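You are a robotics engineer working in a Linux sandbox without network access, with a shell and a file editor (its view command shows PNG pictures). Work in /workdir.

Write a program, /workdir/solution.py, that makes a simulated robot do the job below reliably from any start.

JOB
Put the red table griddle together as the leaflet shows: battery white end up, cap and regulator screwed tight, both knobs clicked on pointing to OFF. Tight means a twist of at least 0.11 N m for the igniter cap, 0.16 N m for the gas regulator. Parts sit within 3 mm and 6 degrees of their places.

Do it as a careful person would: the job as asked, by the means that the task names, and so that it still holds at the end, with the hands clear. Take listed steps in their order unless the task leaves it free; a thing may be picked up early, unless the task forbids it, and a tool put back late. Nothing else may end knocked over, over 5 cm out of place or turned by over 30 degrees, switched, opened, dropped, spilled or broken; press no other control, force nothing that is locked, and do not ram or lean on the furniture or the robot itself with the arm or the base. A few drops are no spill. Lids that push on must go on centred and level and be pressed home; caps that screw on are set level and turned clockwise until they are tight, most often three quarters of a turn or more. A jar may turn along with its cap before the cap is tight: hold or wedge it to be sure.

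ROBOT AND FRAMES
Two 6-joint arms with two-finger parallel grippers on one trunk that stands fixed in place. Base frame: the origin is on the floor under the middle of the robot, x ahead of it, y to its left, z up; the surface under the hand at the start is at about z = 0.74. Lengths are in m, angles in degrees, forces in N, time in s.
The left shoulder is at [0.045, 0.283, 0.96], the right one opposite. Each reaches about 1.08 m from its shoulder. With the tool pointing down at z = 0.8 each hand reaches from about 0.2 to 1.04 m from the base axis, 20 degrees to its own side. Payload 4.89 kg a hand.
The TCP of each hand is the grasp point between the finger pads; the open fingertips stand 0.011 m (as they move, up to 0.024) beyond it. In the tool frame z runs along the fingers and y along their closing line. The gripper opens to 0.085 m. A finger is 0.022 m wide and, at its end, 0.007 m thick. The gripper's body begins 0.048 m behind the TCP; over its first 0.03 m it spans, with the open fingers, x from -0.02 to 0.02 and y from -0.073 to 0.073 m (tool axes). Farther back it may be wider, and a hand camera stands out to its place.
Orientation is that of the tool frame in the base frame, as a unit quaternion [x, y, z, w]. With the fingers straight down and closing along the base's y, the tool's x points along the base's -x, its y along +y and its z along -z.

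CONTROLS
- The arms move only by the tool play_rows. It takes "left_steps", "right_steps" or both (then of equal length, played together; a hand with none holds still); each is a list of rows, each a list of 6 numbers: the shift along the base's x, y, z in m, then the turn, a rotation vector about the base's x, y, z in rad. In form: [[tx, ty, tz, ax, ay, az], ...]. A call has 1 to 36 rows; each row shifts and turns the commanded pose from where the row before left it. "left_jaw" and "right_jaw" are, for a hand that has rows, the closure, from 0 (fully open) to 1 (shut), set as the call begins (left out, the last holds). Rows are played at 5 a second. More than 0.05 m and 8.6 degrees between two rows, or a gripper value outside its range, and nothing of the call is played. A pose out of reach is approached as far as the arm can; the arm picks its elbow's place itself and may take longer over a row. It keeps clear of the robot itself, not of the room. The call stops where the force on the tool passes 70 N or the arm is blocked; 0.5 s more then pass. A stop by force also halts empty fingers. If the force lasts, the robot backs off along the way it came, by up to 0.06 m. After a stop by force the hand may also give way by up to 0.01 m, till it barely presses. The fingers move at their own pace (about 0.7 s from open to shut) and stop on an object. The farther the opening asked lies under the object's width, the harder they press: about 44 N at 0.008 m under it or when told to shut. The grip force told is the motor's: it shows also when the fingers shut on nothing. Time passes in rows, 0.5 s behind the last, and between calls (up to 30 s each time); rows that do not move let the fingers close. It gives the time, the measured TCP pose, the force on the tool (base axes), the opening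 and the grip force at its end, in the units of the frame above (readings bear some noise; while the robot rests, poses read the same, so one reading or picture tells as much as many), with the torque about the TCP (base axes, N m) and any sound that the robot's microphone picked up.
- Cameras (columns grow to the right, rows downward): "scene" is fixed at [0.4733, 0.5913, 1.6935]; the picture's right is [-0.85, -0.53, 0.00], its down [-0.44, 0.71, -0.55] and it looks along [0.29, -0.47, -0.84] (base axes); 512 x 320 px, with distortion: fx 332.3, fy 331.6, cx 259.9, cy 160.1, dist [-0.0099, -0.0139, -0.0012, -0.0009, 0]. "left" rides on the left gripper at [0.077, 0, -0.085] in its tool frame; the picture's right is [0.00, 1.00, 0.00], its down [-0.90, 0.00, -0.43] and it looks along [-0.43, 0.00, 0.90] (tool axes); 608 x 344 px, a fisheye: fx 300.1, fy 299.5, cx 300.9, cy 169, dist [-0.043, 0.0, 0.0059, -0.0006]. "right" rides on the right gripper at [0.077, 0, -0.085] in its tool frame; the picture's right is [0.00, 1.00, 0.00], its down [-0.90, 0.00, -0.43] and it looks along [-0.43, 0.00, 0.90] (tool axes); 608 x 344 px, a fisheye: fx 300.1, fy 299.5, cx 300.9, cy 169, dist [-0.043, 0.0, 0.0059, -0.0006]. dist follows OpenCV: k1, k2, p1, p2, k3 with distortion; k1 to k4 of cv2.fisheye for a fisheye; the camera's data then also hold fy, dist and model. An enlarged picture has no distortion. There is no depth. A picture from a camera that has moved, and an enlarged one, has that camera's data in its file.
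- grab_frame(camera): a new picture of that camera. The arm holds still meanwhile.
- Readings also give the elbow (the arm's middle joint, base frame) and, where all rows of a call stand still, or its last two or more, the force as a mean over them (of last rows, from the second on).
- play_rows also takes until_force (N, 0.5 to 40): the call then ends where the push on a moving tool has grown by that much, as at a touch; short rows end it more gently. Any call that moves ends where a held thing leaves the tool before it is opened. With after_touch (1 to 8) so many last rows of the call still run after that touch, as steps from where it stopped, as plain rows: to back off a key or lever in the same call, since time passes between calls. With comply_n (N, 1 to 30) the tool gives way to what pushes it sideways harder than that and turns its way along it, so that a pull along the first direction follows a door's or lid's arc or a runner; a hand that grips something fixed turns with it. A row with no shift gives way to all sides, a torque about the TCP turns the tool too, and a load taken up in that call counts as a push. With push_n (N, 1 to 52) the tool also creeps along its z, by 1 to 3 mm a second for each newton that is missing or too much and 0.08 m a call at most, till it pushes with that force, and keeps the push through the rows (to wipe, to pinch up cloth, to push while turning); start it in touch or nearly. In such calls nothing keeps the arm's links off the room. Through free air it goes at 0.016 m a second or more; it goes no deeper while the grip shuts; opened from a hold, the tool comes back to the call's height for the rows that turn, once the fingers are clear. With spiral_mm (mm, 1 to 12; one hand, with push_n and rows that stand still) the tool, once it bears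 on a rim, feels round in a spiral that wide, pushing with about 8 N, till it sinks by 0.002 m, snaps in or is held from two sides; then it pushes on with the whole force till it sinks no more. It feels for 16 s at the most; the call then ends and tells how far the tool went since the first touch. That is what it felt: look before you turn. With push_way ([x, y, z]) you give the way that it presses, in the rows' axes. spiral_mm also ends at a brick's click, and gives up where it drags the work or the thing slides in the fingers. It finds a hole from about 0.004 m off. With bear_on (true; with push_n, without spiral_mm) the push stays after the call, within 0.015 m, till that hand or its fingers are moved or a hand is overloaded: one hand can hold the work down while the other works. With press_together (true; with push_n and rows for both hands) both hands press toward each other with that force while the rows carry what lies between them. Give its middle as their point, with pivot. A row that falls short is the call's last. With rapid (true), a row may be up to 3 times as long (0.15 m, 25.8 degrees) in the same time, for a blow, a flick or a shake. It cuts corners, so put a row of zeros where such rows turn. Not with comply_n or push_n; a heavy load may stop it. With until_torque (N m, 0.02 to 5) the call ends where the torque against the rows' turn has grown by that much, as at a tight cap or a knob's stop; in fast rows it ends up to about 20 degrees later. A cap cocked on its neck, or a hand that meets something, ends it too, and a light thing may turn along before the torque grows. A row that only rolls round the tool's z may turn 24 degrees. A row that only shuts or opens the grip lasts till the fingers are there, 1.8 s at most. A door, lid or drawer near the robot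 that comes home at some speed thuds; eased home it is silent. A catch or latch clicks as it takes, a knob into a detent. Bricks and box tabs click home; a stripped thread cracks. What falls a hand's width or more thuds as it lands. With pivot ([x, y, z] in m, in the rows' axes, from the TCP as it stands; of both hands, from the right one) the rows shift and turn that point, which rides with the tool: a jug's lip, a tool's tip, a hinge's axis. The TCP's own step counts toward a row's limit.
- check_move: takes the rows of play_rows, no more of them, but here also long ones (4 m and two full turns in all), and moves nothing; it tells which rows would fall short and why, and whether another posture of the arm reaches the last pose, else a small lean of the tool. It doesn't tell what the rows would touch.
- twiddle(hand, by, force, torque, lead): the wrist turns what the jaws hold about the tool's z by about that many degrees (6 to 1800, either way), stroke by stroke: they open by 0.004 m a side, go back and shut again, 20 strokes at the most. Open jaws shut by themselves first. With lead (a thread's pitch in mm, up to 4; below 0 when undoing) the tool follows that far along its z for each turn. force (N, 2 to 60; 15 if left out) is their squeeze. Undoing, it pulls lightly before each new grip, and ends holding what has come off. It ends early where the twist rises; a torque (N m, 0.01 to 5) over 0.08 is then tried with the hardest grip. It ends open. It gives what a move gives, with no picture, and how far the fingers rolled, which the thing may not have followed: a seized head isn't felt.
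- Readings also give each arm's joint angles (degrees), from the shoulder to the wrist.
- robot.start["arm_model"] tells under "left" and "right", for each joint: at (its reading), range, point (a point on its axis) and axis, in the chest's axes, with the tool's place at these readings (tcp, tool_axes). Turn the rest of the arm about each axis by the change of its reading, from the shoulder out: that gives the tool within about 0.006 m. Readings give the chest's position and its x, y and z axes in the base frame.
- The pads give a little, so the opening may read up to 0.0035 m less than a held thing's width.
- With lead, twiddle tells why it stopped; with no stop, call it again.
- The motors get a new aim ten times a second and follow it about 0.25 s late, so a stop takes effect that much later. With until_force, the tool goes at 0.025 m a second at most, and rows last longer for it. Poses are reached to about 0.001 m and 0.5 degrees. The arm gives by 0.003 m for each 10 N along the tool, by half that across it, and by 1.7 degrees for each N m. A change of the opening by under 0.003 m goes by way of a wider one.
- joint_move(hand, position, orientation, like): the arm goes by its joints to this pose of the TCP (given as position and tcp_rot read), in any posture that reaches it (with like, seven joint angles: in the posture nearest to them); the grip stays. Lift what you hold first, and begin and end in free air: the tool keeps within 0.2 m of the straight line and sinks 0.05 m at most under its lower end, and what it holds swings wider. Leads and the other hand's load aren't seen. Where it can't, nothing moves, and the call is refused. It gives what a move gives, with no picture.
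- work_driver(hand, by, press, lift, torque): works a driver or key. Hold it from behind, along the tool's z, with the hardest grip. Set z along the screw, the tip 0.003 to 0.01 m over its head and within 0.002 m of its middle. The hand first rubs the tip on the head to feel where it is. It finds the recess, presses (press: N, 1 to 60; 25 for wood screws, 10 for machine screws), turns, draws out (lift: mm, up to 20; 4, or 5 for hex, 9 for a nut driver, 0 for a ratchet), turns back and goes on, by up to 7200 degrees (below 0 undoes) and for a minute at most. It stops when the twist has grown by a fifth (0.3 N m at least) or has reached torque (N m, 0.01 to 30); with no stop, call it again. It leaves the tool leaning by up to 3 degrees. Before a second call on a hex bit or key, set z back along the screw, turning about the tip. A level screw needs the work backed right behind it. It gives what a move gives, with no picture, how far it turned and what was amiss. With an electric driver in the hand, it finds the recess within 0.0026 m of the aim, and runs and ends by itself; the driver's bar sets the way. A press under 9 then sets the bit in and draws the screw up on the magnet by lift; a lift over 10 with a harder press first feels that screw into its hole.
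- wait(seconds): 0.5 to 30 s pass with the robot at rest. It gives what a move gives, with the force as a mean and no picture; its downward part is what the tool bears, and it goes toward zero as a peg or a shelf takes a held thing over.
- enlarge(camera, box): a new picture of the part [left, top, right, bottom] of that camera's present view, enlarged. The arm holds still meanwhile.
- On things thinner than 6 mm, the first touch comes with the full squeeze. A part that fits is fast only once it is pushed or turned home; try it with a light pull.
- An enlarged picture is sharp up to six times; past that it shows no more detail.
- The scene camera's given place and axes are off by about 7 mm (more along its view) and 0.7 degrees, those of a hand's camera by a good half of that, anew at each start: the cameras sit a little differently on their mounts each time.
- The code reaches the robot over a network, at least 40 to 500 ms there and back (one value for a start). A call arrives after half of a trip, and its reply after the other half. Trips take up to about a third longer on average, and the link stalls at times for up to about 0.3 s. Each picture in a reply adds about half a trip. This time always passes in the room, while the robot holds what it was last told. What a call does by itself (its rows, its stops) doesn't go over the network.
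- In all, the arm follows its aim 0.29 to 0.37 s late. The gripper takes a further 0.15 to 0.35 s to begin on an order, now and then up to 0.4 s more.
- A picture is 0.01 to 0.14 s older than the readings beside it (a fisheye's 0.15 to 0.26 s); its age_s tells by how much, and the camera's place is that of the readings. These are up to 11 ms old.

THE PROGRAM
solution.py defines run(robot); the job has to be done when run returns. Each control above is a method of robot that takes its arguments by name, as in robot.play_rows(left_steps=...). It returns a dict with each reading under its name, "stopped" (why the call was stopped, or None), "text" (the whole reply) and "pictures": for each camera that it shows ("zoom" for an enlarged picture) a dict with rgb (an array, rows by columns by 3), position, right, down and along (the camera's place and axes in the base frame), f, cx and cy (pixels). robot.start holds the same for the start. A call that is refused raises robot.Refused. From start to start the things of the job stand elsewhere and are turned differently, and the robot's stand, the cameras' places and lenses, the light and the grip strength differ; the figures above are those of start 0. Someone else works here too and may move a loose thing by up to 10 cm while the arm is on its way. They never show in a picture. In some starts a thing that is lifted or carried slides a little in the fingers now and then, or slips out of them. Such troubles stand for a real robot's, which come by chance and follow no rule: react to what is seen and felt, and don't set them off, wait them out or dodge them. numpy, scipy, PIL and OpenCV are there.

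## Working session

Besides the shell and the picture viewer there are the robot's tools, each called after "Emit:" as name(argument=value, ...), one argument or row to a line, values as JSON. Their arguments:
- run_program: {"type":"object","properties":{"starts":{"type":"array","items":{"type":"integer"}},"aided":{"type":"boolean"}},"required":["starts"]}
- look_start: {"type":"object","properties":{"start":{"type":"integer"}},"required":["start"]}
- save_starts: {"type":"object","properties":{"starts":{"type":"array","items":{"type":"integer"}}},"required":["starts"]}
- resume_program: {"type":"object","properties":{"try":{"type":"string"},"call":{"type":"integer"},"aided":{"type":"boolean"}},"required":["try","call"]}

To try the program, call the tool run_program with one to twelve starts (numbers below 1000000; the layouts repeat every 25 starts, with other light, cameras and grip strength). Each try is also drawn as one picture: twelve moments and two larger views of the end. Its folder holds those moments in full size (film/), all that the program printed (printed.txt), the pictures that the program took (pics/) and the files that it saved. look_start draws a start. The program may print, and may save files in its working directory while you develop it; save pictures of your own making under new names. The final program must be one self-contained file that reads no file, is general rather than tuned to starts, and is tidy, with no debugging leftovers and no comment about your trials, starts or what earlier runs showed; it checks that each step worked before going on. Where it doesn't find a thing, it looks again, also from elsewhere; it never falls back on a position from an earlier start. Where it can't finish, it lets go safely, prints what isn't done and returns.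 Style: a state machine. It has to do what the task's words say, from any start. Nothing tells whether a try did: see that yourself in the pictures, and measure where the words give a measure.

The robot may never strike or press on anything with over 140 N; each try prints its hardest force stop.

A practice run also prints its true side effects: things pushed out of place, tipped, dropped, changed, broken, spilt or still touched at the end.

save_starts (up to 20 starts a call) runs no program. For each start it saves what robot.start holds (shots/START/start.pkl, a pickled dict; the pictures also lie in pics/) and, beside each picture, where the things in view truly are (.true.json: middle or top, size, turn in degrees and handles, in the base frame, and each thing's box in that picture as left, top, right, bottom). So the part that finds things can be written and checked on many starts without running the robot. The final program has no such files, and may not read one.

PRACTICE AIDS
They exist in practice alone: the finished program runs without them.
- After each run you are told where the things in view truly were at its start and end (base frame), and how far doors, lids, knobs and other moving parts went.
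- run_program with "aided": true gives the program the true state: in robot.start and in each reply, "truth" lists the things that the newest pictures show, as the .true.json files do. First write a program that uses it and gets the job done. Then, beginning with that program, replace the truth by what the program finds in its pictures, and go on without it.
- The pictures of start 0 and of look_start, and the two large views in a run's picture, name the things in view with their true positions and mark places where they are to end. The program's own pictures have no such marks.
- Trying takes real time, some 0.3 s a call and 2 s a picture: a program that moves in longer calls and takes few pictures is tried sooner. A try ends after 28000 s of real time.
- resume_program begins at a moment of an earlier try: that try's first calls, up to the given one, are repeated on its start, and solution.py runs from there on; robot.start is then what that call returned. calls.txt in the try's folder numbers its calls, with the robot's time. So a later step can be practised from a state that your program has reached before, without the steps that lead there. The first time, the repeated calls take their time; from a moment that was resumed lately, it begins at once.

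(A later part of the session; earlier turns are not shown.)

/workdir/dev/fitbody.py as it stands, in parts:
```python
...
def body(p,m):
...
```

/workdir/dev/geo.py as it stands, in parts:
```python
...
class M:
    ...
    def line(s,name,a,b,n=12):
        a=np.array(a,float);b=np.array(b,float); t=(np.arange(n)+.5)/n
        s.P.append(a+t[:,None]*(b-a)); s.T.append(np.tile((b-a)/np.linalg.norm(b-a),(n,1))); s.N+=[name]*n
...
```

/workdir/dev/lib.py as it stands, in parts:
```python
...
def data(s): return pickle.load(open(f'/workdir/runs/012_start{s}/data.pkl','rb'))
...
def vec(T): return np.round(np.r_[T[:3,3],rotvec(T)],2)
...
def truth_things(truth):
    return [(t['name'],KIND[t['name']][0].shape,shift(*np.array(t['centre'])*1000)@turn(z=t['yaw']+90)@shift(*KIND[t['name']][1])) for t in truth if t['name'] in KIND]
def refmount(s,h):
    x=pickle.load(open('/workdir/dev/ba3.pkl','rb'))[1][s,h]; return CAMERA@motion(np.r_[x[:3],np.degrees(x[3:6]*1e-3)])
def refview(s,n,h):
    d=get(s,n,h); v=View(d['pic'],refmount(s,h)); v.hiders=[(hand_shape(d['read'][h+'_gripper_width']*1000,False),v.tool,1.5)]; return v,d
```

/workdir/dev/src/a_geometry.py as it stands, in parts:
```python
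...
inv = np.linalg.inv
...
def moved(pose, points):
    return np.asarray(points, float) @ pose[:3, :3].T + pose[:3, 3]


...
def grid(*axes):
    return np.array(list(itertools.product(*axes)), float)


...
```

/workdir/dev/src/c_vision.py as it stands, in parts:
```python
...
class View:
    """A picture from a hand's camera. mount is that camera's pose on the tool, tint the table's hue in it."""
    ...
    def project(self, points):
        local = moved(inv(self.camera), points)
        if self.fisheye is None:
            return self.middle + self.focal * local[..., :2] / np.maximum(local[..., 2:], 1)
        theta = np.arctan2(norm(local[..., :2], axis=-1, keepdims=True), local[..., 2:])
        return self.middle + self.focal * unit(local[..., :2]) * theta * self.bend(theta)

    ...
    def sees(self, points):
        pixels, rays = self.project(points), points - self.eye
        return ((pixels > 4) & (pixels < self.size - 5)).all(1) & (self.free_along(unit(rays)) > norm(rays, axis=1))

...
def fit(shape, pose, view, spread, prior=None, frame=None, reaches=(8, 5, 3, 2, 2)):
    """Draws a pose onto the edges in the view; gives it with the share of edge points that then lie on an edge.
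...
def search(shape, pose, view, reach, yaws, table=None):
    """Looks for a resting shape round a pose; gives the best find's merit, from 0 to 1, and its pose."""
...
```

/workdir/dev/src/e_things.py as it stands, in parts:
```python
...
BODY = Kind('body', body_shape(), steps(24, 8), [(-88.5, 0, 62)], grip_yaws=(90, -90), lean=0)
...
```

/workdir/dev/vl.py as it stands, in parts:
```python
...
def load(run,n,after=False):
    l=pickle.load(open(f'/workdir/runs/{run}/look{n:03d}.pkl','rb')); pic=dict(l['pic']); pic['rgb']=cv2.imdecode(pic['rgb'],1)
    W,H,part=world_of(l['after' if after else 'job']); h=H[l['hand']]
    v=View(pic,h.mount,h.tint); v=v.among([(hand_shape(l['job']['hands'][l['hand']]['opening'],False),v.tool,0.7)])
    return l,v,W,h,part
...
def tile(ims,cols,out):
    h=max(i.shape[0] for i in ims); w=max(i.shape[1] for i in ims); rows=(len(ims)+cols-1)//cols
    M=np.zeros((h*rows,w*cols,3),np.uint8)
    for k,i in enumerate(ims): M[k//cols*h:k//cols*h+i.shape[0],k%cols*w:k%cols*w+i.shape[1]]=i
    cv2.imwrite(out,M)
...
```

```bash
cd /workdir/dev; cat > lg.py <<'E'
"""lg.py run [from [to]] : compact log"""
import sys,re
run=sys.argv[1]; a=int(sys.argv[2]) if len(sys.argv)>2 else 0; b=int(sys.argv[3]) if len(sys.argv)>3 else 99999; n=0
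for l in open(f'/workdir/runs/{run}/log.txt'):
    m=re.search(r'#(\d+)',l)
    if m: n=int(m[1])
    if not a<=n<=b: continue
    l=re.sub(r' +',' ',l.rstrip())
    l=re.sub(r"\{'(left|right)_jaw': ([\d.]+)\}",lambda m:f'jaw{85*(1-float(m[2])):.0f}',l)
    for x,y in(("'",""),(' play',''),('until_force: ','uf'),('[ ','['),(' ]',']'),(', ',' '),('-0. ','0 '),(' 0. ',' 0 '),('; the commanded pose is now the measured one',''),('stopped in row','row'),(' (right hand)',''),(' (left hand)',''),('push_way: [0 0 -1]',''),('the push on the tool grew by','push+')): l=l.replace(x,y)
    l=re.sub(r'F=\[(\S+) (\S+) (\S+)\]',lambda m:'F=[%.0f %.0f %.0f]'%tuple(map(float,m.groups())) if max(abs(float(x)) for x in m.groups())>1.8 else '',l)
    l=re.sub(r' g=0\.\d','',l); l=re.sub(r' t=\d+','',l); l=re.sub(r' +',' ',l)
    print(l[:260])
E
python lg.py 015_start0 17
```

```text
 #17 look l
 search body reach=61 merit=0.89 at [851.5 75.7 740.3 0 0 3.1] [-0.4 0 -0.1 0 0 0.] 0.8s
APPROACH #17 body slide body
GRASP #17 body slide body
 #18 l n=1 jaw23 p=[763.6 71.3 883.6] w=23.3
 #19 l n=14 {uf6} p=[762.9 70.4 818.2] w=23.3
 #20 l n=1 jaw0 p=[763.1 70.3 818.2] w=3.0 g=40.0
SLIDE #20 body slide body
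 #21 l n=7 {uf35} p=[733. 70.4 818.5] F=[11 1 0] w=3.0 g=40.0
 #22 l n=1 jaw12 p=[733.1 70.4 818.6] w=12.0
 #23 l n=3 p=[727.5 69.4 851.6] w=12.0
 #24 l n=1 jaw60 p=[728. 69.7 881.6] w=59.9
 #25 look l
 search body reach=61 merit=0.85 at [821.4 75.9 740.3 0 0 3.4] [0. 0.1 0.1 0 0 0.2] 0.6s
CHOOSE #25 body slide body
APPROACH #25 burner tube
 #26 l n=12 p=[620.9 400.2 1038.3] w=59.9
 #27 r n=8 jaw60 p=[747.8 -182.3 847.8] w=60.3
 #28 look r
 search burner tube reach=24 merit=0.91 at [775.3 -183.9 740.1 0 0 -2.3] [0.3 -0.1 -0.1 0 0 0.] 0.3s
APPROACH #28 burner tube
GRASP #28 burner tube
 #29 r n=1 jaw38 p=[747.2 -183.5 848.] w=38.5
 #30 r n=17 {uf6} p=[747.8 -185. 767.] w=38.5
 #31 r n=1 p=[747.2 -184.2 768.3] w=38.5
 #32 r n=1 jaw0 p=[747.2 -184.2 768.3] w=18.2 g=43.8
CARRY #32 burner tube
 #33 r n=18 p=[788.8 132.6 861.4] w=18.2 g=43.6
AIM #33 burner tube
 #34 look r
 fit burner tube sup=0.88 d=[-0.1 -0.3 0.1 -1.4 0.4 0.2] at [817. 135.2 833.6 -1.4 0.3 3.6]
 fit body sup=0.86 d=[0.8 1.8 0 0. 0 -0.1] at [822.1 77.8 740.3 0 0 3.3]
SEAT #34 burner tube
 #35 r n=1 p=[790.2 134.6 862.1] w=18.2 g=43.6
 #36 r n=10 {uf6} p=[791.1 136.4 813.7] w=18.2 g=43.9
 #37 r n=1 p=[789.8 134.2 814.7] w=18.2 g=43.3
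 #38 r n=1 p=[790.6 134.7 814.7] w=18.2 g=43.9
 #39 r n=9 {uf4} p=[790.3 133.9 802.2] w=18.2 g=43.9 ["row 9: the force on the tool changed by as much as was asked; the commanded pose now lies on the rows line as far along as t"]
RELEASE #39 burner tube
 #40 r n=1 jaw27 p=[790.2 133.9 802.2] w=26.6
 #41 r n=2 p=[790.3 134.3 821.7] w=26.6
 #42 r n=1 jaw60 p=[791.1 133.5 850.8] w=60.6
CHECK #42 burner tube
 #43 look r
 fit body sup=0.89 d=[-0.1 -0.3 -0.2 0 0 0.] at [822. 77.5 740.2 0 0 3.3]
 fit burner tube sup=0.85 d=[0 -0.2 -0.5 -0.3 -0.1 -0.2] at [818.6 137.2 773.4 -0.2 -0.1 3.]
CHOOSE #43 burner tube
APPROACH #43 burner tube
 #44 r n=10 jaw60 p=[780.5 -118.9 846.5] w=60.6
 #45 look r
 search burner tube reach=24 merit=0.90 at [781.1 -114.4 740.1 0 0 -0.1] [0.3 0 -0.1 0 0. 0.] 0.3s
APPROACH #45 burner tube
GRASP #45 burner tube
 #46 r n=1 jaw38 p=[779.3 -118.3 846.] w=37.8
 #47 r n=16 {uf6} p=[778.6 -120.9 769.3] w=37.8
 #48 r n=1 p=[779.3 -119. 769.3] w=37.8
 #49 r n=1 jaw0 p=[779.5 -118.9 769.2] w=17.7 g=44.1
CARRY #49 burner tube
 #50 r n=11 p=[822. 14.2 863.2] w=17.7 g=44.1
AIM #50 burner tube
 #51 look r
 fit burner tube sup=0.93 d=[0.2 0.1 -0.2 0 -0.1 0.] at [823.5 18.8 834.1 0.4 0 3.4]
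 fit body sup=0.90 d=[0.3 0 0 0 0. 0.1] at [822.3 77.6 740.1 0 0 3.3]
SEAT #51 burner tube
 #52 r n=1 p=[825.9 12.8 863.6] w=17.7 g=44.1
 #53 r n=10 {uf6} p=[824.8 12.3 815.8] w=17.7 g=43.5
 #54 r n=1 p=[824.1 13.8 815.2] w=17.7 g=43.9
 #55 r n=1 p=[823.8 12.3 814.8] w=17.7 g=42.9
 #56 r n=1 p=[824.4 13.2 815.6] w=17.7 g=44.1
 #57 r n=8 {uf4} p=[824.4 13. 803.3] w=17.7 g=43.8 ["row 8: the force on the tool changed by as much as was asked; the commanded pose now lies on the rows line as far along as t"]
RELEASE #57 burner tube
 #58 r n=1 jaw27 p=[824.5 13. 803.2] w=27.0
 #59 r n=2 p=[824.2 14. 821.2] w=27.0
 #60 r n=1 jaw60 p=[824.2 13.8 849.8] w=59.6
CHECK #60 burner tube
 #61 look r
 fit body sup=0.91 d=[-0.1 0.2 -0.1 0 0. -0.] at [822.2 77.7 740. 0 0. 3.3]
 fit burner tube sup=0.89 d=[0. -0.1 -0.2 -0.3 -0.1 -0.] at [825.7 17.7 773.5 -0.3 -0.1 3.3]
CHOOSE #61 burner tube
APPROACH #61 battery
 #62 r n=9 jaw60 p=[900. -192.2 857.1] w=59.6
 #63 look r
 search group reach=12 merit=0.96 at [900.4 -191.1 740.2 0 0 -3.8] [0.4 0.2 0 0 0 0.3] 0.3s
 fit battery sup=0.98 d=[-0.1 0.1 0 0 -0.1 -0.] at [900.3 -191.1 746.1 0 -0.1 -3.8]
APPROACH #63 battery
GRASP #63 battery
 #64 r n=1 jaw34 p=[898.6 -192.1 858.2] w=33.3
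 #65 r n=12 {uf6} p=[898. -192.9 802.8] w=33.3
 #66 r n=1 p=[899.1 -192.2 802.1] w=33.3
 #67 r n=1 jaw0 p=[899.1 -192.2 802.1] w=13.9 g=43.8
CARRY #67 battery
 #68 r n=23 p=[681.2 177.5 890.5] w=13.9 g=43.7
AIM #68 battery
 #69 look r
 fit battery sup=0.93 d=[0.3 -0.1 0.1 -0.1 -0.3 -0.] at [683. 178.7 834.9 0.2 -0.4 18.5]
 fit body sup=0.97 d=[0.1 0 0.1 0 0. -0.1] at [822.3 77.7 740.1 0 0. 3.3]
SEAT #69 battery
 #70 r n=1 p=[681.9 178.7 890.4] w=13.9 g=44.1
 #71 r n=7 {uf6} p=[681.9 180.5 857.7] w=13.9 g=44.2
 #72 r n=1 p=[681.5 178.8 856.4] w=13.9 g=43.6
 #73 r n=16 {uf4} p=[681.6 178.6 824.1] w=13.9 g=44.0
RELEASE #73 battery
 #74 r n=1 jaw23 p=[681.6 178.6 824.1] w=23.7
 #75 r n=2 p=[681.5 178.7 837.] w=23.7
 #76 r n=1 jaw60 p=[681.6 178.9 864.9] w=60.5
CHECK #76 battery
 #77 look r
 fit body sup=0.96 d=[-0.2 -0.1 0.1 0 0. 0.] at [822.2 77.6 740.2 0 0. 3.3]
 fit battery sup=0.96 d=[0.1 0 -0.2 0 -0.3 0.] at [683.2 179.8 756. 0 -0.3 3.3]
CHOOSE #77 battery
APPROACH #77 igniter cap
 #78 r n=14 jaw60 p=[938.3 -247.5 846.3] w=60.5
 #79 look r
 search igniter cap reach=12 merit=0.97 at [940.9 -245.9 740.2 0 0 0.1] [0.1 0.1 0 0 0 0.1] 0.1s
APPROACH #79 igniter cap
GRASP #79 igniter cap
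 #80 r n=1 jaw48 p=[940.3 -246.2 846.4] w=48.4
 #81 r n=16 {uf6} p=[941.4 -248.7 768.1] w=48.4
 #82 r n=1 p=[939.6 -247.4 768.4] w=48.4
 #83 r n=1 jaw0 p=[939.5 -247.4 768.2] w=27.4 g=44.0
CARRY #83 igniter cap
 #84 r n=25 p=[681.9 178.2 848.7] w=27.4 g=43.6
AIM #84 igniter cap
 #85 look r
 fit igniter cap sup=0.95 d=[-0.2 0 0.9 -0.1 0.2 -0.] at [683.1 179.5 821.9 -0.2 -0.1 18.]
 fit body sup=0.94 d=[-0.3 0 0.1 0 0. -0.] at [821.9 77.6 740.2 0 0. 3.2]
SEAT #85 igniter cap
 #86 r n=1 p=[681.4 179.4 848.9] w=27.4 g=43.3
 #87 r n=3 {uf6} p=[681.9 178.4 836.4] w=27.4 g=43.4
 #88 r n=10 {uf4} p=[681.6 178.5 820.7] w=27.4 g=43.6 ["row 10: the force on the tool changed by as much as was asked; the commanded pose now lies on the rows line as far along as "]
RELEASE #88 igniter cap
SCREW #88 igniter cap
 #89 r n=1 jaw38 p=[682.2 178.9 820.7] w=37.9
 #90 r n=1 p=[681.6 178.5 820.5] w=37.9
 #91 r twid n=0 {by: 1080 torque: 0.22 lead: 2} p=[680.8 178.7 816.5] w=41.0 [fingers rolled: 1030.0 strokes: 7]
 #92 r twid n=0 {by: 1080 torque: 0.22 lead: 2} p=[682. 178.3 816.5] w=41.0 [fingers rolled: 61.0 strokes: 3 stopped: the twist at the wrist rose to the torque asked for]
 #93 r n=1 jaw37 p=[682. 178.3 816.5] w=37.0
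 #94 r n=2 p=[681.4 179. 838.6] w=37.0
 #95 r n=1 jaw60 p=[681.5 179.1 865.6] w=59.8
CHECK #95 igniter cap
 #96 look r
 fit body sup=0.97 d=[-0.7 0.3 0 0 0 0.2] at [821.1 77.9 740.2 0 0. 3.4]
 fit igniter cap sup=1.00 d=[0.1 -0.1 1.1 -0.1 -0.2 0.] at [681.9 179.7 789.4 0 -0.1 3.4]
CHOOSE #96 igniter cap
APPROACH #96 gas regulator
 #97 r n=15 jaw60 p=[939. -326.1 854.1] w=59.8
 #98 look r
 search gas regulator reach=12 merit=0.93 at [938.9 -321.9 740.2 0 0 0.] [0.8 0.3 0 0 0 0.] 0.1s
APPROACH #98 gas regulator
GRASP #98 gas regulator
 #99 r n=1 jaw56 p=[936.9 -322.7 854.3] w=56.2
 #100 r n=15 {uf6} p=[935.6 -322. 782.3] w=56.2
 #101 r n=1 p=[937.8 -323.3 783.2] w=56.2
 #102 r n=1 jaw0 p=[937.8 -323.3 783.3] w=35.6 g=43.1
CARRY #102 gas regulator
 #103 r n=20 p=[694.4 -40.8 876.9] w=35.6 g=43.0
AIM #103 gas regulator
 #104 look r
 fit gas regulator sup=0.95 d=[-0.1 0 0.2 0 0.2 -0.] at [695. -39.6 833.8 0.2 0.4 18.6]
 fit body sup=0.94 d=[0.7 0.2 -0.1 0 0. 0.2] at [821.8 78.1 740.1 0 0. 3.6]
SEAT #104 gas regulator
 #105 r n=1 p=[694.5 -41. 877.7] w=35.6 g=43.1
 #106 r n=6 {uf6} p=[694.8 -41.6 848.1] w=35.6 g=43.0
 #107 r n=1 p=[695.8 -41.1 848.1] w=35.6 g=43.6
 #108 r n=1 p=[694.2 -40.7 848.4] w=35.6 g=43.5
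 #109 r n=1 p=[696.1 -41. 848.] w=35.6 g=42.8
 #110 r n=1 p=[695. -41.7 848.8] w=35.6 g=42.9
 #111 r n=6 {uf4} p=[694.4 -41.2 839.6] w=35.6 g=42.8 ["row 6: the force on the tool changed by as much as was asked; the commanded pose now lies on the rows line as far along as t"]
RELEASE #111 gas regulator
SCREW #111 gas regulator
 #112 r n=1 jaw46 p=[693.7 -41.3 840.] w=46.2
 #113 r n=1 p=[695.1 -40.4 839.9] w=46.2
 #114 r n=1 p=[695.7 -41.3 839.9] w=46.2
 #115 r n=1 p=[695.5 -41.2 840.7] w=46.2
 #116 r n=1 p=[693.7 -41.2 840.9] w=46.2
 #117 r n=1 p=[694.9 -41.5 840.] w=46.2
 #118 r twid n=0 {by: 1080 torque: 0.3 lead: 1.5} p=[694.3 -40.9 836.9] w=53.7 [fingers rolled: 1050.0 strokes: 7]
 #119 r twid n=0 {by: 1080 torque: 0.3 lead: 1.5} p=[693.9 -41.1 835.6] w=53.7 [fingers rolled: 386.0 strokes: 5 stopped: the twist at the wrist rose to the torque asked for]
 #120 r n=1 jaw45 p=[693.9 -41.1 835.6] w=45.7
 #121 r n=3 p=[692.7 -40.5 871.9] w=45.7
 #122 r n=1 jaw60 p=[693.4 -41.1 900.5] w=60.6
CHECK #122 gas regulator
 #123 look r
 fit body sup=0.98 d=[-0.6 -0.8 -0.1 0 0 -0.2] at [821.3 77.3 740. 0 0. 3.3]
 fit gas regulator sup=1.00 d=[0.1 0 0.5 0 0 -0.] at [695. -40.2 790.5 0 0. 3.3]
CHOOSE #123 gas regulator
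APPROACH #123 knob
 #124 r n=9 jaw60 p=[732.6 -345.5 846.3] w=60.6
 #125 look r
 search knob reach=12 merit=0.85 at [732. -344.3 740.2 0 0. 3.] [-0.1 -0.7 0 0 0. 4.8] 0.3s
APPROACH #125 knob
GRASP #125 knob
 #126 r n=1 jaw56 p=[731.5 -345.1 845.3] w=56.3
 #127 r n=16 {uf6} p=[730.4 -346.8 768.2] w=56.3
 #128 r n=1 jaw0 p=[730.4 -346.7 768.3] w=34.4 g=44.1
CARRY #128 knob
 #129 r n=25 p=[684.8 110.7 878.2] w=34.4 g=43.5
AIM #129 knob
 #130 look r
 fit knob sup=0.94 d=[0.1 0 -0.5 0 0.4 -0.] at [686.7 111.7 850.3 -0.2 0.3 3.3]
 fit body sup=0.95 d=[-0.1 -0.1 0 0 0 -0.1] at [821.2 77.2 740. 0 0. 3.3]
SEAT #130 knob
 #131 r n=1 p=[684. 111. 878.7] w=34.4 g=44.1
 #132 r n=10 {uf6} p=[683.7 113.4 832.6] w=34.4 g=44.1
 #133 r n=1 p=[684.2 111. 830.4] w=34.4 g=44.1
 #134 r n=1 p=[684.1 110.9 831.4] w=34.4 g=43.9
 #135 r n=1 p=[683.5 111.8 831.5] w=34.4 g=43.7
 #136 r n=1 p=[684.1 110.9 831.3] w=34.4 g=43.9
 #137 r n=10 {uf4} p=[683.9 111.3 816.3] F=[1 -2 -1] w=34.4 g=43.8 [heard: snap "row 10: the force on the tool changed by as much as was asked; the commanded pose now lies on the rows line as far along as "]
CLICK #137 knob
 #138 r n=10 {push_n: 25 } p=[683.8 111.3 816.2] F=[-7 -6 25] w=34.4 g=43.7
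RELEASE #138 knob
 #139 r n=1 jaw45 p=[683.8 111.3 816.2] w=45.2
 #140 r n=2 p=[684.4 110.7 826.6] w=45.2
 #141 r n=1 jaw60 p=[684.4 110.9 853.4] w=59.8
CHECK #141 knob
 #142 look r
 fit body sup=0.94 d=[0. -0.1 -0.1 0 0 0.] at [821.2 77.1 739.9 0 0. 3.3]
 fit knob sup=0.86 d=[0 0 0.6 0.1 0.4 -0.1] at [685.9 112.4 788.5 0 0.4 3.2]
CHOOSE #142 knob
APPROACH #142 knob
 #143 r n=13 jaw60 p=[785.3 -247.8 849.8] w=59.8
 #144 look r
 search knob reach=12 merit=0.84 at [788.1 -247.3 740.2 0 0 0.2] [0.3 -0.1 0 0 0 10.2] 0.2s
APPROACH #144 knob
GRASP #144 knob
 #145 r n=3 jaw56 p=[787.5 -248.8 847.4] w=56.0
 #146 r n=17 {uf6} p=[787.4 -247.9 767.4] w=56.0
 #147 r n=1 jaw0 p=[787.4 -247.9 767.5] w=35.5 g=43.9
CARRY #147 knob
 #148 r n=18 p=[690.9 25.1 879.4] w=35.5 g=43.1
AIM #148 knob
 #149 look r
 fit knob sup=0.89 d=[-0.2 0 0.1 0.3 0.6 0.] at [691.4 26.3 852.4 0.8 0.7 3.2]
 fit body sup=0.94 d=[0.5 0.2 0 0 0 0.1] at [821.7 77.3 739.9 0 0. 3.4]
SEAT #149 knob
 #150 r n=1 p=[690.7 25.3 879.6] w=35.5 g=43.4
 #151 r n=10 {uf6} p=[690.2 25.7 829.4] w=35.5 g=43.7
 #152 r n=1 p=[689.9 25.5 830.3] w=35.5 g=42.8
 #153 r n=1 p=[690.9 26.1 830.5] w=35.5 g=43.8
 #154 r n=1 p=[690.9 25.4 829.4] w=35.5 g=42.9
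 #155 r n=9 {uf4} p=[690.3 26. 815.7] F=[-1 4 -1] w=35.5 g=43.0 [heard: snap "row 9: the force on the tool changed by as much as was asked; the commanded pose now lies on the rows line as far along as t"]
CLICK #155 knob
 #156 r n=10 {push_n: 25 } p=[690.3 26.1 815.6] F=[-10 -3 24] w=35.5 g=43.6
RELEASE #156 knob
 #157 r n=1 jaw45 p=[690.2 26.1 815.6] w=45.1
 #158 r n=2 p=[690.8 24.9 827.5] w=45.1
 #159 r n=1 jaw60 p=[692.3 25.9 854.4] w=60.1
CHECK #159 knob
 #160 look r
 fit body sup=0.95 d=[-0.4 0.1 0 0 0 -0.1] at [821.3 77.4 740. 0 0. 3.3]
 fit knob sup=0.80 d=[-0.1 -0.1 0.6 0.1 0.4 0.1] at [691. 26.7 788.6 0.1 0.4 3.4]
CHOOSE #160 knob
APPROACH #160 short guard slide guard block
 #161 r n=13 p=[617.2 -402.3 1043.2] w=60.1
 #162 l n=13 jaw60 p=[889.2 365.8 858.1] w=59.9
 #163 look l
 search group reach=33 merit=0.95 at [926.1 362.7 740.5 0 0. -3.3] [-1.4 -0.7 0.3 0 0 0.2] 0.4s
 fit short guard sup=1.00 d=[0. 0 0 0.1 0 -0.] at [886.2 365. 746.5 0.1 0 -3.4]
APPROACH #163 short guard slide guard block
GRASP #163 short guard slide guard block
 #164 l n=1 jaw23 p=[885.4 366. 858.6] w=22.9
 #165 l n=10 {uf6} p=[885.2 365.6 810.1] w=22.9
 #166 l n=1 jaw0 p=[885.3 365.4 810.2] w=2.8 g=38.9
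SLIDE #166 short guard slide guard block
 #167 l n=4 {uf35} p=[867.4 367.9 810.4] w=2.8 g=38.7
 #168 l n=1 jaw12 p=[867.1 367.9 809.4] w=12.0
 #169 l n=2 p=[867.1 367.9 827.8] w=12.0
 #170 l n=1 jaw60 p=[868.1 367.7 856.] w=59.9
 #171 look l
 search group reach=33 merit=0.85 at [908.8 364.2 740.8 0 0. -3.4] [0.6 -0.9 0.3 0 0. -0.1] 0.4s
CHOOSE #171 short guard slide guard block
APPROACH #171 long guard
 #172 l n=2 jaw60 p=[947. 366.1 861.6] w=59.9
 #173 look l
 search group reach=33 merit=0.81 at [909. 364.9 740.9 0 0. -3.3] [0.2 0.7 0.1 0 0 0.2] 0.4s
 fit long guard sup=0.60 d=[0 0.1 0 0 0 0.1] at [949. 362.7 746.9 0 0 -3.2]
APPROACH #173 long guard
GRASP #173 long guard
 #174 l n=1 jaw23 p=[948.9 365.2 861.4] w=22.7
 #175 l n=10 {uf6} p=[950.6 364. 810.4] w=22.7
 #176 l n=1 p=[947.9 366.6 812.4] w=22.7
 #177 l n=1 jaw0 p=[948. 366.4 812.4] w=2.8 g=38.9
CARRY #177 long guard
 #178 l n=16 p=[914.6 117.3 901.2] w=2.8 g=38.9
AIM #178 long guard
 #179 look l
 fit long guard sup=0.96 d=[0 -0.5 -0.3 -0.9 0.1 0.] at [915. 114.1 835.8 0 1.5 -176.9]
 fit body sup=0.86 d=[-0.9 -1.4 0 0 0 0.1] at [820.5 76. 740. 0 0 3.4]
SEAT #179 long guard
 #180 l n=1 p=[913.7 113.3 900.8] w=2.8 g=38.3
 #181 l n=8 {uf6} p=[914.5 111.8 862.3] w=2.8 g=38.7
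 #182 l n=1 p=[913.7 115.2 863.9] w=2.8 g=38.8
 #183 l n=1 p=[913.9 112.9 864.4] w=2.8 g=39.3
 #184 l n=1 p=[913.3 113.7 864.3] w=2.8 g=38.8
 #185 l n=1 p=[914.1 114.3 864.8] w=2.8 g=38.9
 #186 l n=15 {uf4} p=[914.9 113.6 861.1] w=2.8 g=38.7 ["row 5: the force on the tool changed by as much as was asked; the commanded pose now lies on the rows line as far along as th"]
 #187 l n=4 {push_n: 8 spiral_mm: 3 } p=[915.2 115.6 851.] w=2.8 g=38.8 [the left tool went since the first touch: [0.0 0.0014 -0.0094] row 4: it sank and bears again or is held from two sides]
 #188 l n=3 p=[915.9 116. 876.2] w=2.8 g=39.0
AIM #188 long guard
 #189 look l
 fit long guard sup=0.83 d=[0.5 0 -0.1 0.1 -0.6 -0.] at [915.7 105.2 811.5 -1. -8.6 -176.3]
 fit body sup=0.81 d=[0. -0.1 0 0 0 0.] at [820.6 75.9 740. 0 0 3.4]
SEAT #189 long guard
 #190 l n=1 p=[913.6 113.2 875.8] w=2.8 g=38.6
 #191 l n=3 {uf6} p=[913.4 114.5 864.7] w=2.8 g=38.5
 #192 l n=1 p=[914.6 114.1 864.5] w=2.8 g=38.6
 #193 l n=1 p=[914. 113.5 864.5] w=2.8 g=38.7
 #194 l n=1 p=[913.6 114.7 863.9] w=2.8 g=39.4
 #195 l n=1 p=[913.5 114.6 865.] w=2.8 g=38.8
 #196 l n=15 {uf4} p=[914.1 113.7 858.4] w=2.8 g=38.5 ["row 6: the force on the tool changed by as much as was asked; the commanded pose now lies on the rows line as far along as th"]
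 #197 l n=4 {push_n: 8 spiral_mm: 3 } p=[913.8 115.4 850.9] w=2.8 g=39.2 [the left tool went since the first touch: [-0.0007 0.0016 -0.0073] row 4: it sank and bears again or is held from two sides]
 #198 l n=3 p=[913. 116.1 876.4] w=2.8 g=38.8
AIM #198 long guard
 #199 look l
 fit long guard sup=0.93 d=[-0.3 -0.2 0.1 -0.1 0.4 0.1] at [914.1 107.2 811.3 1. -6.3 -176.4]
 fit body sup=0.77 d=[0.4 0 0. 0 0. -0.2] at [820.9 75.9 740. 0 0 3.3]
SEAT #199 long guard
 #200 l n=1 p=[914.4 114. 876.1] w=2.8 g=38.4
 #201 l n=3 {uf6} p=[916. 112.7 866.3] F=[2 0 4] w=2.8 g=39.2
 #202 l n=1 p=[915.1 113.5 866.2] F=[1 -2 5] w=3.3 g=39.2
 #203 l n=1 p=[913.7 114.1 860.8] w=2.8 g=39.1
 #204 l n=1 p=[914.6 113.6 863.8] w=2.8 g=38.9
 #205 l n=15 {uf4} p=[914.9 113.6 857.9] w=2.8 g=39.0 ["row 7: the force on the tool changed by as much as was asked; the commanded pose now lies on the rows line as far along as th"]
 #206 l n=4 {push_n: 8 spiral_mm: 3 } p=[914.8 115.7 850.6] w=2.8 g=38.6 [the left tool went since the first touch: [-0.0004 0.0014 -0.0066] row 4: it sank and bears again or is held from two sides]
 #207 l n=3 p=[914.4 115.5 876.3] w=2.8 g=38.7
AIM #207 long guard
 #208 look l
 fit long guard sup=0.92 d=[0. -0.1 0.1 0 0 0.] at [914.8 106.9 811.5 -0.1 -5.5 -176.5]
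 fit body sup=0.77 d=[-0.6 -0.7 0 0 0 0.1] at [820.4 75.2 740. 0 0 3.3]
SEAT #208 long guard
 #209 l n=1 p=[914.2 113.5 876.1] w=2.8 g=38.9
 #210 l n=3 {uf6} p=[913.5 113.6 864.7] w=2.8 g=38.8
 #211 l n=1 p=[914. 112.6 864.5] w=2.8 g=38.6
 #212 l n=1 p=[913.5 113.3 863.9] w=2.8 g=38.7
 #213 l n=15 {uf4} p=[914.2 113.2 855.6] w=2.8 g=39.3 ["row 8: the force on the tool changed by as much as was asked; the commanded pose now lies on the rows line as far along as th"]
 #214 l n=4 {push_n: 8 spiral_mm: 3 } p=[914.5 114.8 850.3] F=[-3 3 8] w=3.2 g=39.4 [the left tool went since the first touch: [0.0001 0.0008 -0.0044]]
 #215 l n=3 p=[914.9 112.6 872.2] w=2.9 g=38.8
!!! TROUBLE the long guard does not go onto its seat
```

```bash
cd /workdir/dev; python vl.py 015_start0 173 179 189 208; for s in 1 2 3; do python lg.py 015_start$s 43; echo; done
```

```text
 #43 r n=2 p=[791.9 151. 822.4] w=26.9
 #44 r n=1 jaw60 p=[793.2 150.8 851.6] w=59.8
CHECK #44 burner tube
 #45 look r
 fit body sup=0.89 d=[0.1 0.5 0.1 0 0. -0.] at [819.1 88.6 739.7 0 0. -1.7]
 fit burner tube sup=0.86 d=[0. 0.6 0.4 0.1 0.1 -0.1] at [820.9 149.2 773.8 0.1 0.1 -1.7]
CHOOSE #45 burner tube
APPROACH #45 body slide body
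 #46 r n=16 p=[620.5 -400.1 1038.8] w=59.8
 #47 l n=13 jaw60 p=[732.7 91.4 884.] w=60.4
 #48 look l
 search group reach=61 merit=0.83 at [817.8 89.8 739.7 0 0 -1.5] [-1.3 1.1 0 0 0 0.2] 0.7s
APPROACH #48 body slide body
GRASP #48 body slide body
 #49 l n=1 jaw23 p=[730.5 91.8 883.6] w=22.5
 #50 l n=14 {uf6} p=[728.2 91. 817.5] w=22.5
 #51 l n=1 p=[730.7 91.7 817.9] w=22.5
 #52 l n=1 jaw0 p=[730.3 91.8 817.7] F=[-4 0 0] w=2.7 g=32.0
SLIDE #52 body slide body
 #53 l n=2 {uf35} p=[726.1 91.8 817.7] F=[12 -1 -0] w=2.7 g=31.7
 #54 l n=1 jaw12 p=[726.2 91.8 817.7] w=11.9
 #55 l n=3 p=[722. 91.6 852.3] w=11.9
 #56 l n=1 jaw60 p=[723.1 90.3 880.3] w=60.5
 #57 look l
 search group reach=61 merit=0.82 at [814.3 89.6 739.7 0 0. -1.5] [0.7 -0.2 0.1 0 0 -0.] 0.7s
CHOOSE #57 body slide body
APPROACH #57 burner tube
!!! TROUBLE no way to take the burner tube

 #43 r n=2 p=[791.1 138.3 823.3] w=27.1
 #44 r n=1 jaw60 p=[791.2 138.5 852.2] w=59.9
CHECK #44 burner tube
 #45 look r
 fit body sup=0.94 d=[0.2 -1.1 -0.1 0 0 -0.] at [815.9 81.7 740.3 0 0 1.6]
 fit burner tube sup=0.77 d=[-0.2 1. 0.6 0.6 0.1 0.1] at [814.1 142.7 774.6 0.5 0.1 1.6]
CHOOSE #45 burner tube
APPROACH #45 burner tube
 #46 r n=12 jaw60 p=[688.6 -175.5 846.2] w=59.9
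 #47 look r
 search burner tube reach=24 merit=0.94 at [687.7 -175.7 740.1 0 0. -0.2] [-0.2 -0.5 -0.1 0 0. 0.] 0.3s
APPROACH #47 burner tube
GRASP #47 burner tube
 #48 r n=1 jaw38 p=[689.4 -175.6 846.] w=37.9
 #49 r n=16 {uf6} p=[689.8 -175.6 767.6] w=37.9
 #50 r n=1 jaw0 p=[689.7 -175.6 767.5] w=18.0 g=24.8
CARRY #50 burner tube
 #51 r n=15 p=[782.7 -33. 861.6] w=0.0 g=19.7 [heard: thud row 14: the held thing left the tool]
!!! TROUBLE the right hand was stopped: row 14: the held thing left the tool

 #43 r n=2 p=[779.9 157.2 823.1] w=26.6
 #44 r n=1 jaw60 p=[778.5 156.7 851.1] w=60.1
CHECK #44 burner tube
 #45 look r
 fit body sup=0.89 d=[0.2 -0.2 -0.2 0 0. 0.] at [810.4 97.1 740.3 0 0 2.9]
 fit burner tube sup=0.84 d=[0 -0.4 -0.6 -0.3 -0.1 -0.1] at [807.4 156.7 773.3 -0.3 -0.1 2.8]
CHOOSE #45 burner tube
APPROACH #45 burner tube
 #46 r n=10 jaw60 p=[701.9 -88.8 848.9] w=60.1
 #47 look r
 search burner tube reach=24 merit=0.93 at [726.6 -90.2 740.1 0 0 2.6] [0.6 -1. -0.1 0 0 0.1] 0.3s
APPROACH #47 burner tube
GRASP #47 burner tube
 #48 r n=1 jaw38 p=[702.8 -92.1 848.6] w=38.0
 #49 r n=16 {uf6} p=[702.3 -93.3 778.4] w=38.0 ["row 16: the force on the tool changed by as much as was asked; the commanded pose now lies on the rows line as far along as "]
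!!! TROUBLE the fingers met something at the burner tube
```

View /workdir/pics/v.png

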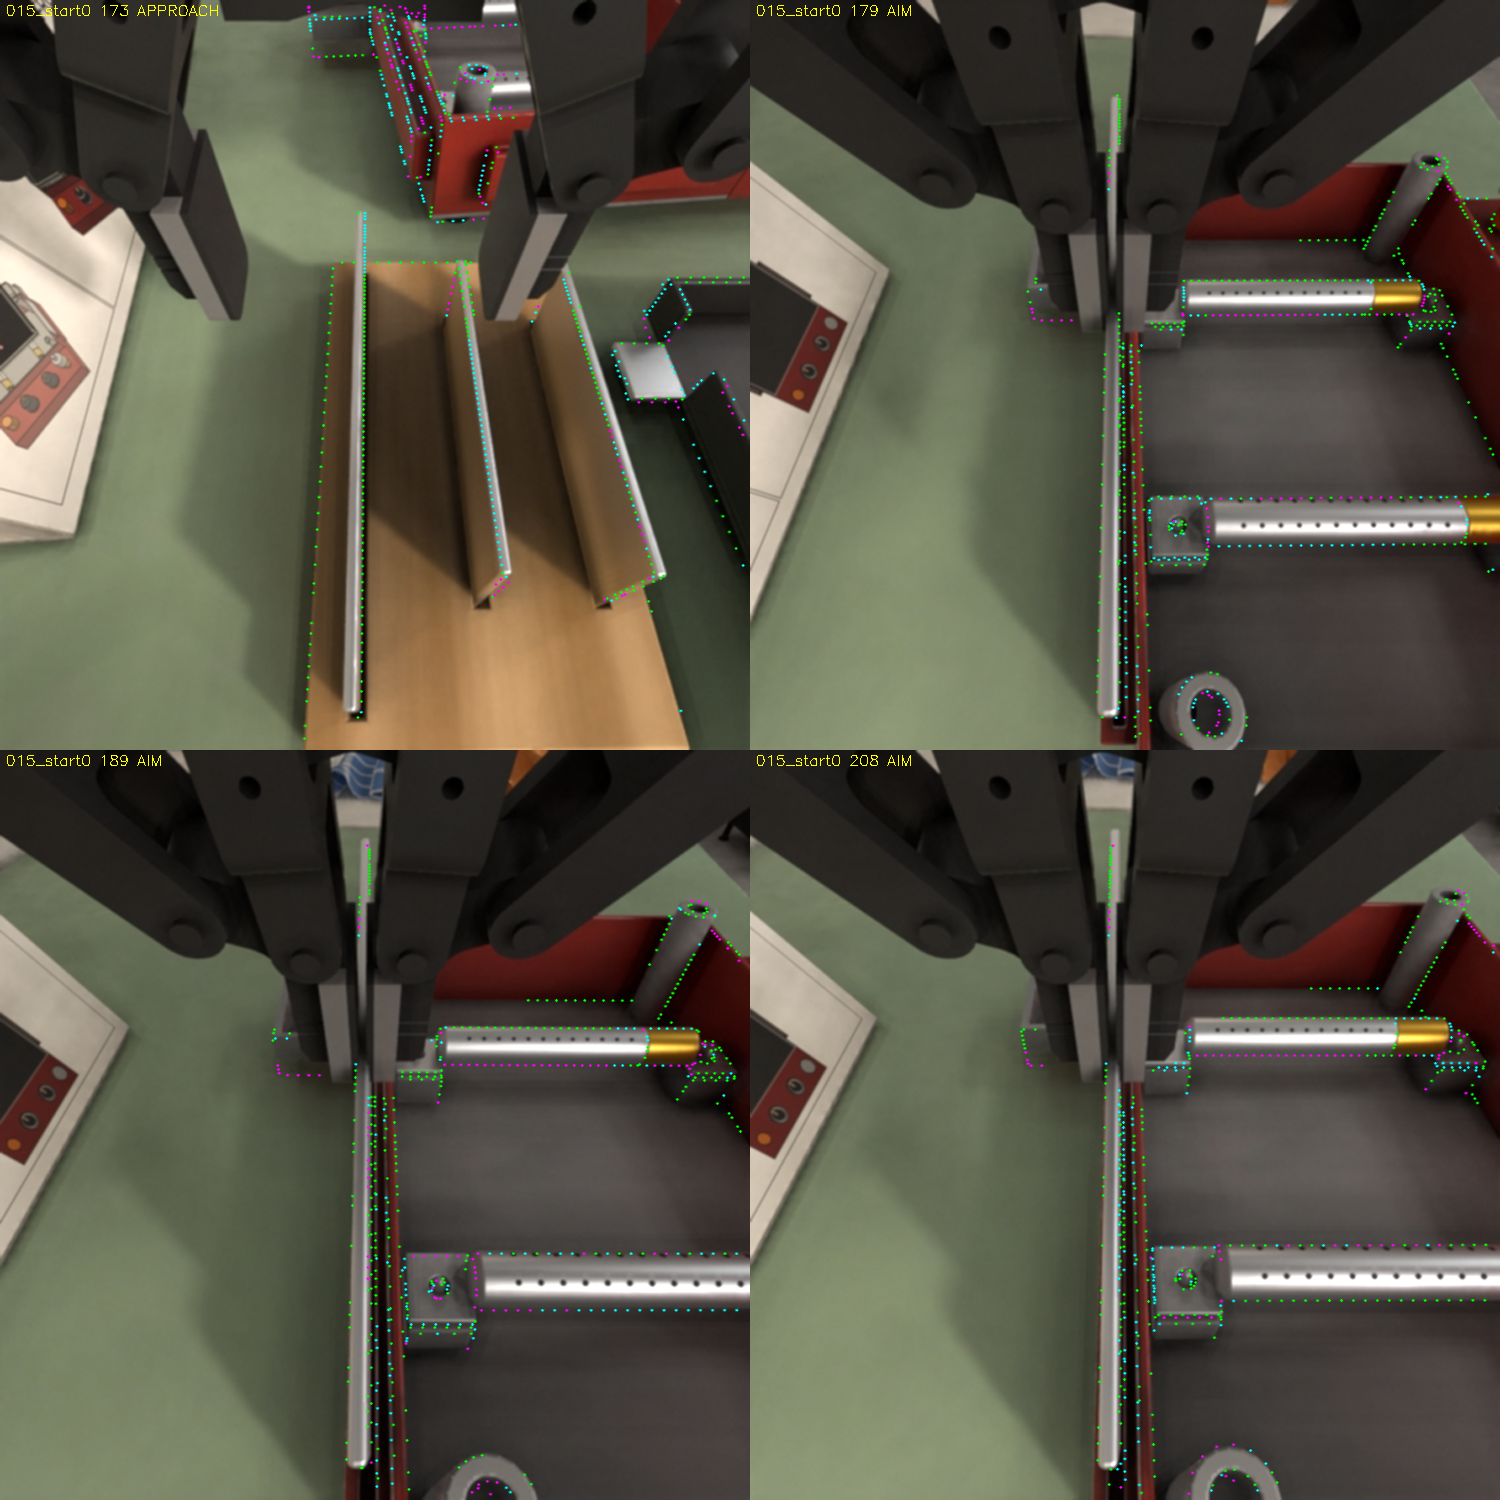

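```bash
cd /workdir/dev; cat > ortho.py <<'E'
from vl import *
def ortho(v,T,z,x,y,S=8,gain=1.8,g=5):
    xs=np.arange(x[1],x[0],-1/S); ys=np.arange(y[1],y[0],-1/S)
    P=moved(T,grid(xs,ys,[z])); uv=v.project(P).reshape(len(xs),len(ys),2).astype(np.float32)
    im=cv2.remap(v.rgb,uv,None,cv2.INTER_CUBIC); im=np.clip(255*(np.clip(im,0,255)/255*gain)**.7,0,255).astype(np.uint8)[...,::-1].copy()
    for a in range(int(np.ceil(x[0]/g)*g),int(x[1])+1,g):
        r=int((x[1]-a)*S); cv2.line(im,(0,r),(6,r),(0,255,255)); cv2.putText(im,str(a),(8,r+4),0,.35,(0,255,255))
        for b in range(int(np.ceil(y[0]/g)*g),int(y[1])+1,g):
            c=int((y[1]-b)*S); cv2.circle(im,(c,r),1,(0,255,0),-1)
    for b in range(int(np.ceil(y[0]/g)*g),int(y[1])+1,g):
        c=int((y[1]-b)*S); cv2.putText(im,str(b),(c-10,10),0,.35,(0,255,255))
    return im
E
python - <<'E'
from ortho import *
ims=[]
l,v,W,h,p=load('015_start0',179,True)
ims.append(ortho(v,W.body.pose,55.3,(80,115),(100,145),10))
for s,n,hh in((0,'b0','left'),(0,'b1','left'),(0,'b2','right'),(0,'b3','right'),(1,'b0','left'),(1,'b1','left'),(1,'b2','right'),(1,'b3','right')):
    for d in data(s):
        if d['name']==n: print(s,n,d['hand'],vec(View(d['pic'],refmount(s,d['hand'])).tool))
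for n in (15,17,25,34,43,51,61,163,171,173):
    l,v,W,h,p=load('015_start0',n,True); print(n,moved(inv(W.body.pose),v.eye).round(), v.sees(moved(W.body.pose,[[96,125,56],[96,-62,56]])))
tile(ims,1,'/workdir/pics/v.png')
E
```

```text
0 b0 right [ 725.05   75.32 1012.63    0.34  175.41    0.04]
0 b0 left [ 721.69   76.03 1011.68   -0.22  175.38    0.25]
0 b1 right [ 763.64  -23.84 1002.38  -85.68  148.52    7.09]
0 b1 left [ 761.98  176.17 1003.62   85.96  148.5    -7.12]
0 b2 right [ 844.09  -55.53  991.37 -130.    109.17   16.74]
0 b2 left [842.36 208.99 992.72 130.2  109.28 -16.35]
0 b3 right [646.76  15.59 950.13 -26.02 148.43   6.8 ]
0 b3 left [646.22 137.51 950.41  26.29 148.23  -6.85]
1 b0 right [ 740.34   86.35 1012.1     0.25  175.71   -0.24]
1 b0 left [ 737.54   87.5  1014.29   -0.23  175.79    0.1 ]
1 b1 right [ 777.79  -12.32 1002.75  -86.03  148.63    7.17]
1 b1 left [ 775.78  188.69 1002.62   85.91  148.45   -6.9 ]
1 b2 right [ 858.91  -44.82  992.82 -129.79  109.12   16.51]
1 b2 left [855.63 222.37 992.38 130.2  109.44 -16.58]
1 b3 right [662.56  24.81 950.62 -26.47 148.43   7.06]
1 b3 left [661.9  150.43 951.61  26.13 148.34  -6.58]
15 [-207.   37.  352.] [ True  True]
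17 [-89.  73. 227.] [False False]
25 [-95.  73. 224.] [False False]
34 [-119.   54.  194.] [False False]
43 [-117.   53.  183.] [ True False]
51 [-81. -81. 206.] [ True  True]
61 [-79. -81. 192.] [False  True]
163 [ 91. 357. 202.] [ True False]
171 [ 70. 361. 199.] [ True False]
173 [150. 366. 193.] [ True False]
```

View /workdir/pics/v.png

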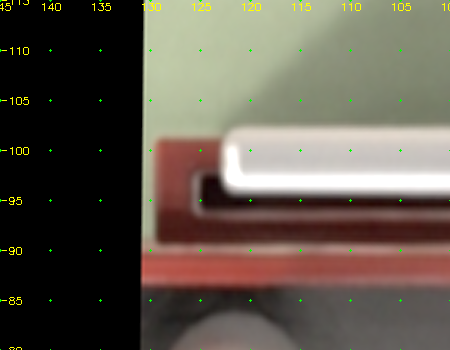

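```bash
cd /workdir/dev; python - <<'E'
from ortho import *
ims=[]
def bodyview(s,n,h):
    v,d=refview(s,n,h); T=[t[2] for t in truth_things(d['truth']) if 'body' in t[0]][0]
    T,sup=fit(BODY.shape,T,v,(3,3,.5,.05,.05,1)); return v,T
for s in (0,1):
    v,T=bodyview(s,'b2','right'); ims.append(ortho(v,T,55.3,(80,115),(-80,-40),9))
    v,T=bodyview(s,'b2','left'); ims.append(ortho(v,T,55.3,(80,115),(100,140),9))
    v,T=bodyview(s,'b1','left'); ims.append(ortho(v,T,55.3,(45,80),(125,165),9));ims.append(ortho(v,T,55.3,(-80,-45),(125,165),9))
    v,T=bodyview(s,'b1','right'); ims.append(ortho(v,T,55.3,(45,80),(-165,-125),9));ims.append(ortho(v,T,55.3,(-80,-45),(-165,-125),9))
    v,T=bodyview(s,'b2','right'); ims.append(ortho(v,T,37.6,(85,150),(-138,-66),5,1.2))
    v,T=bodyview(s,'b1','right'); ims.append(ortho(v,T,37.6,(85,150),(-138,-66),5,1.2))
tile(ims,4,'/workdir/pics/v.png')
E
```

```text
(no output)
```

View /workdir/pics/v.png

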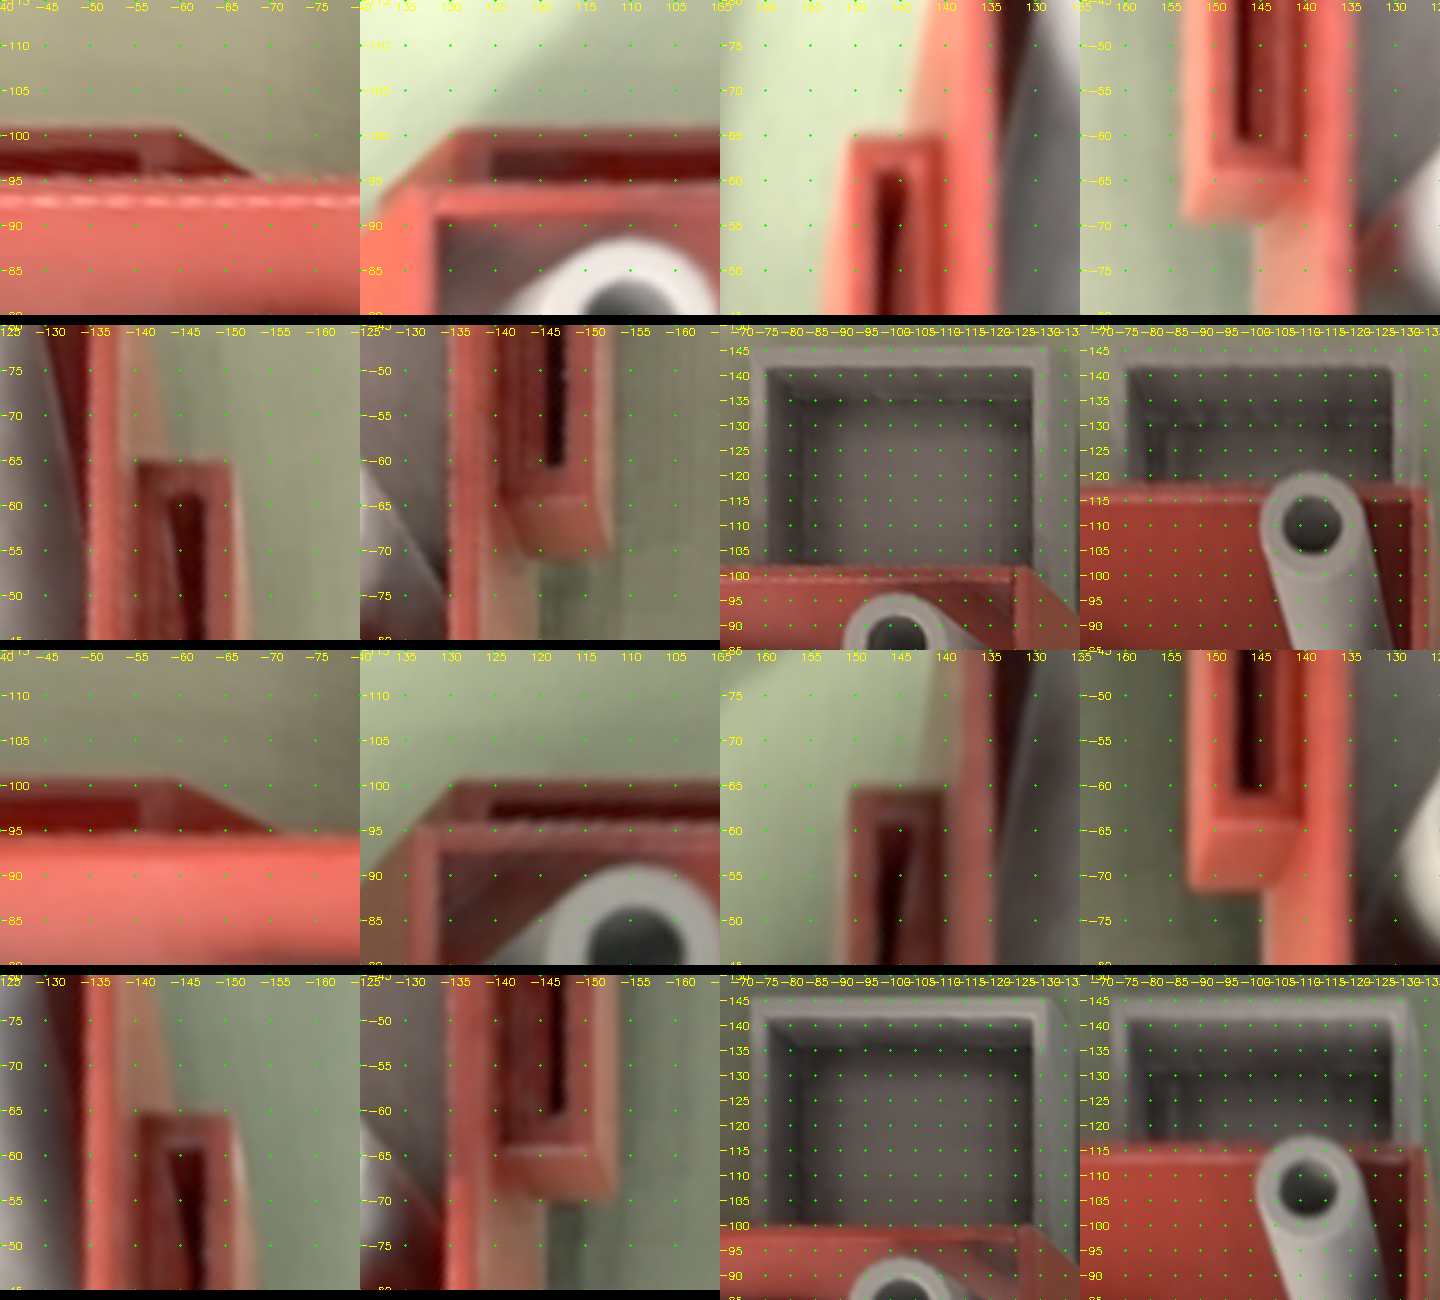

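```bash
cd /workdir/runs; ls 015_start3/film; python - <<'E'
import cv2,numpy as np
a=[cv2.imread(f'/workdir/runs/015_start{s}/film.png') for s in (2,3)]
print(a[0].shape)
cv2.imwrite('/workdir/pics/v.png',np.vstack([x[int(x.shape[0]*.5):] for x in a]))
E
tail -5 015_start3/calls.txt | cut -c1-300
```

```text
00_0s.png
01_8s.png
02_19s.png
03_56s.png
04_63s.png
05_74s.png
06_81s.png
07_96s.png
08_103s.png
09_109s.png
10_126s.png
11_126s.png
(1000, 1280, 3)
45 113.9 s enlarge
46 118.1 s play_rows
47 118.4 s enlarge
48 121.3 s play_rows
49 125.4 s play_rows
```

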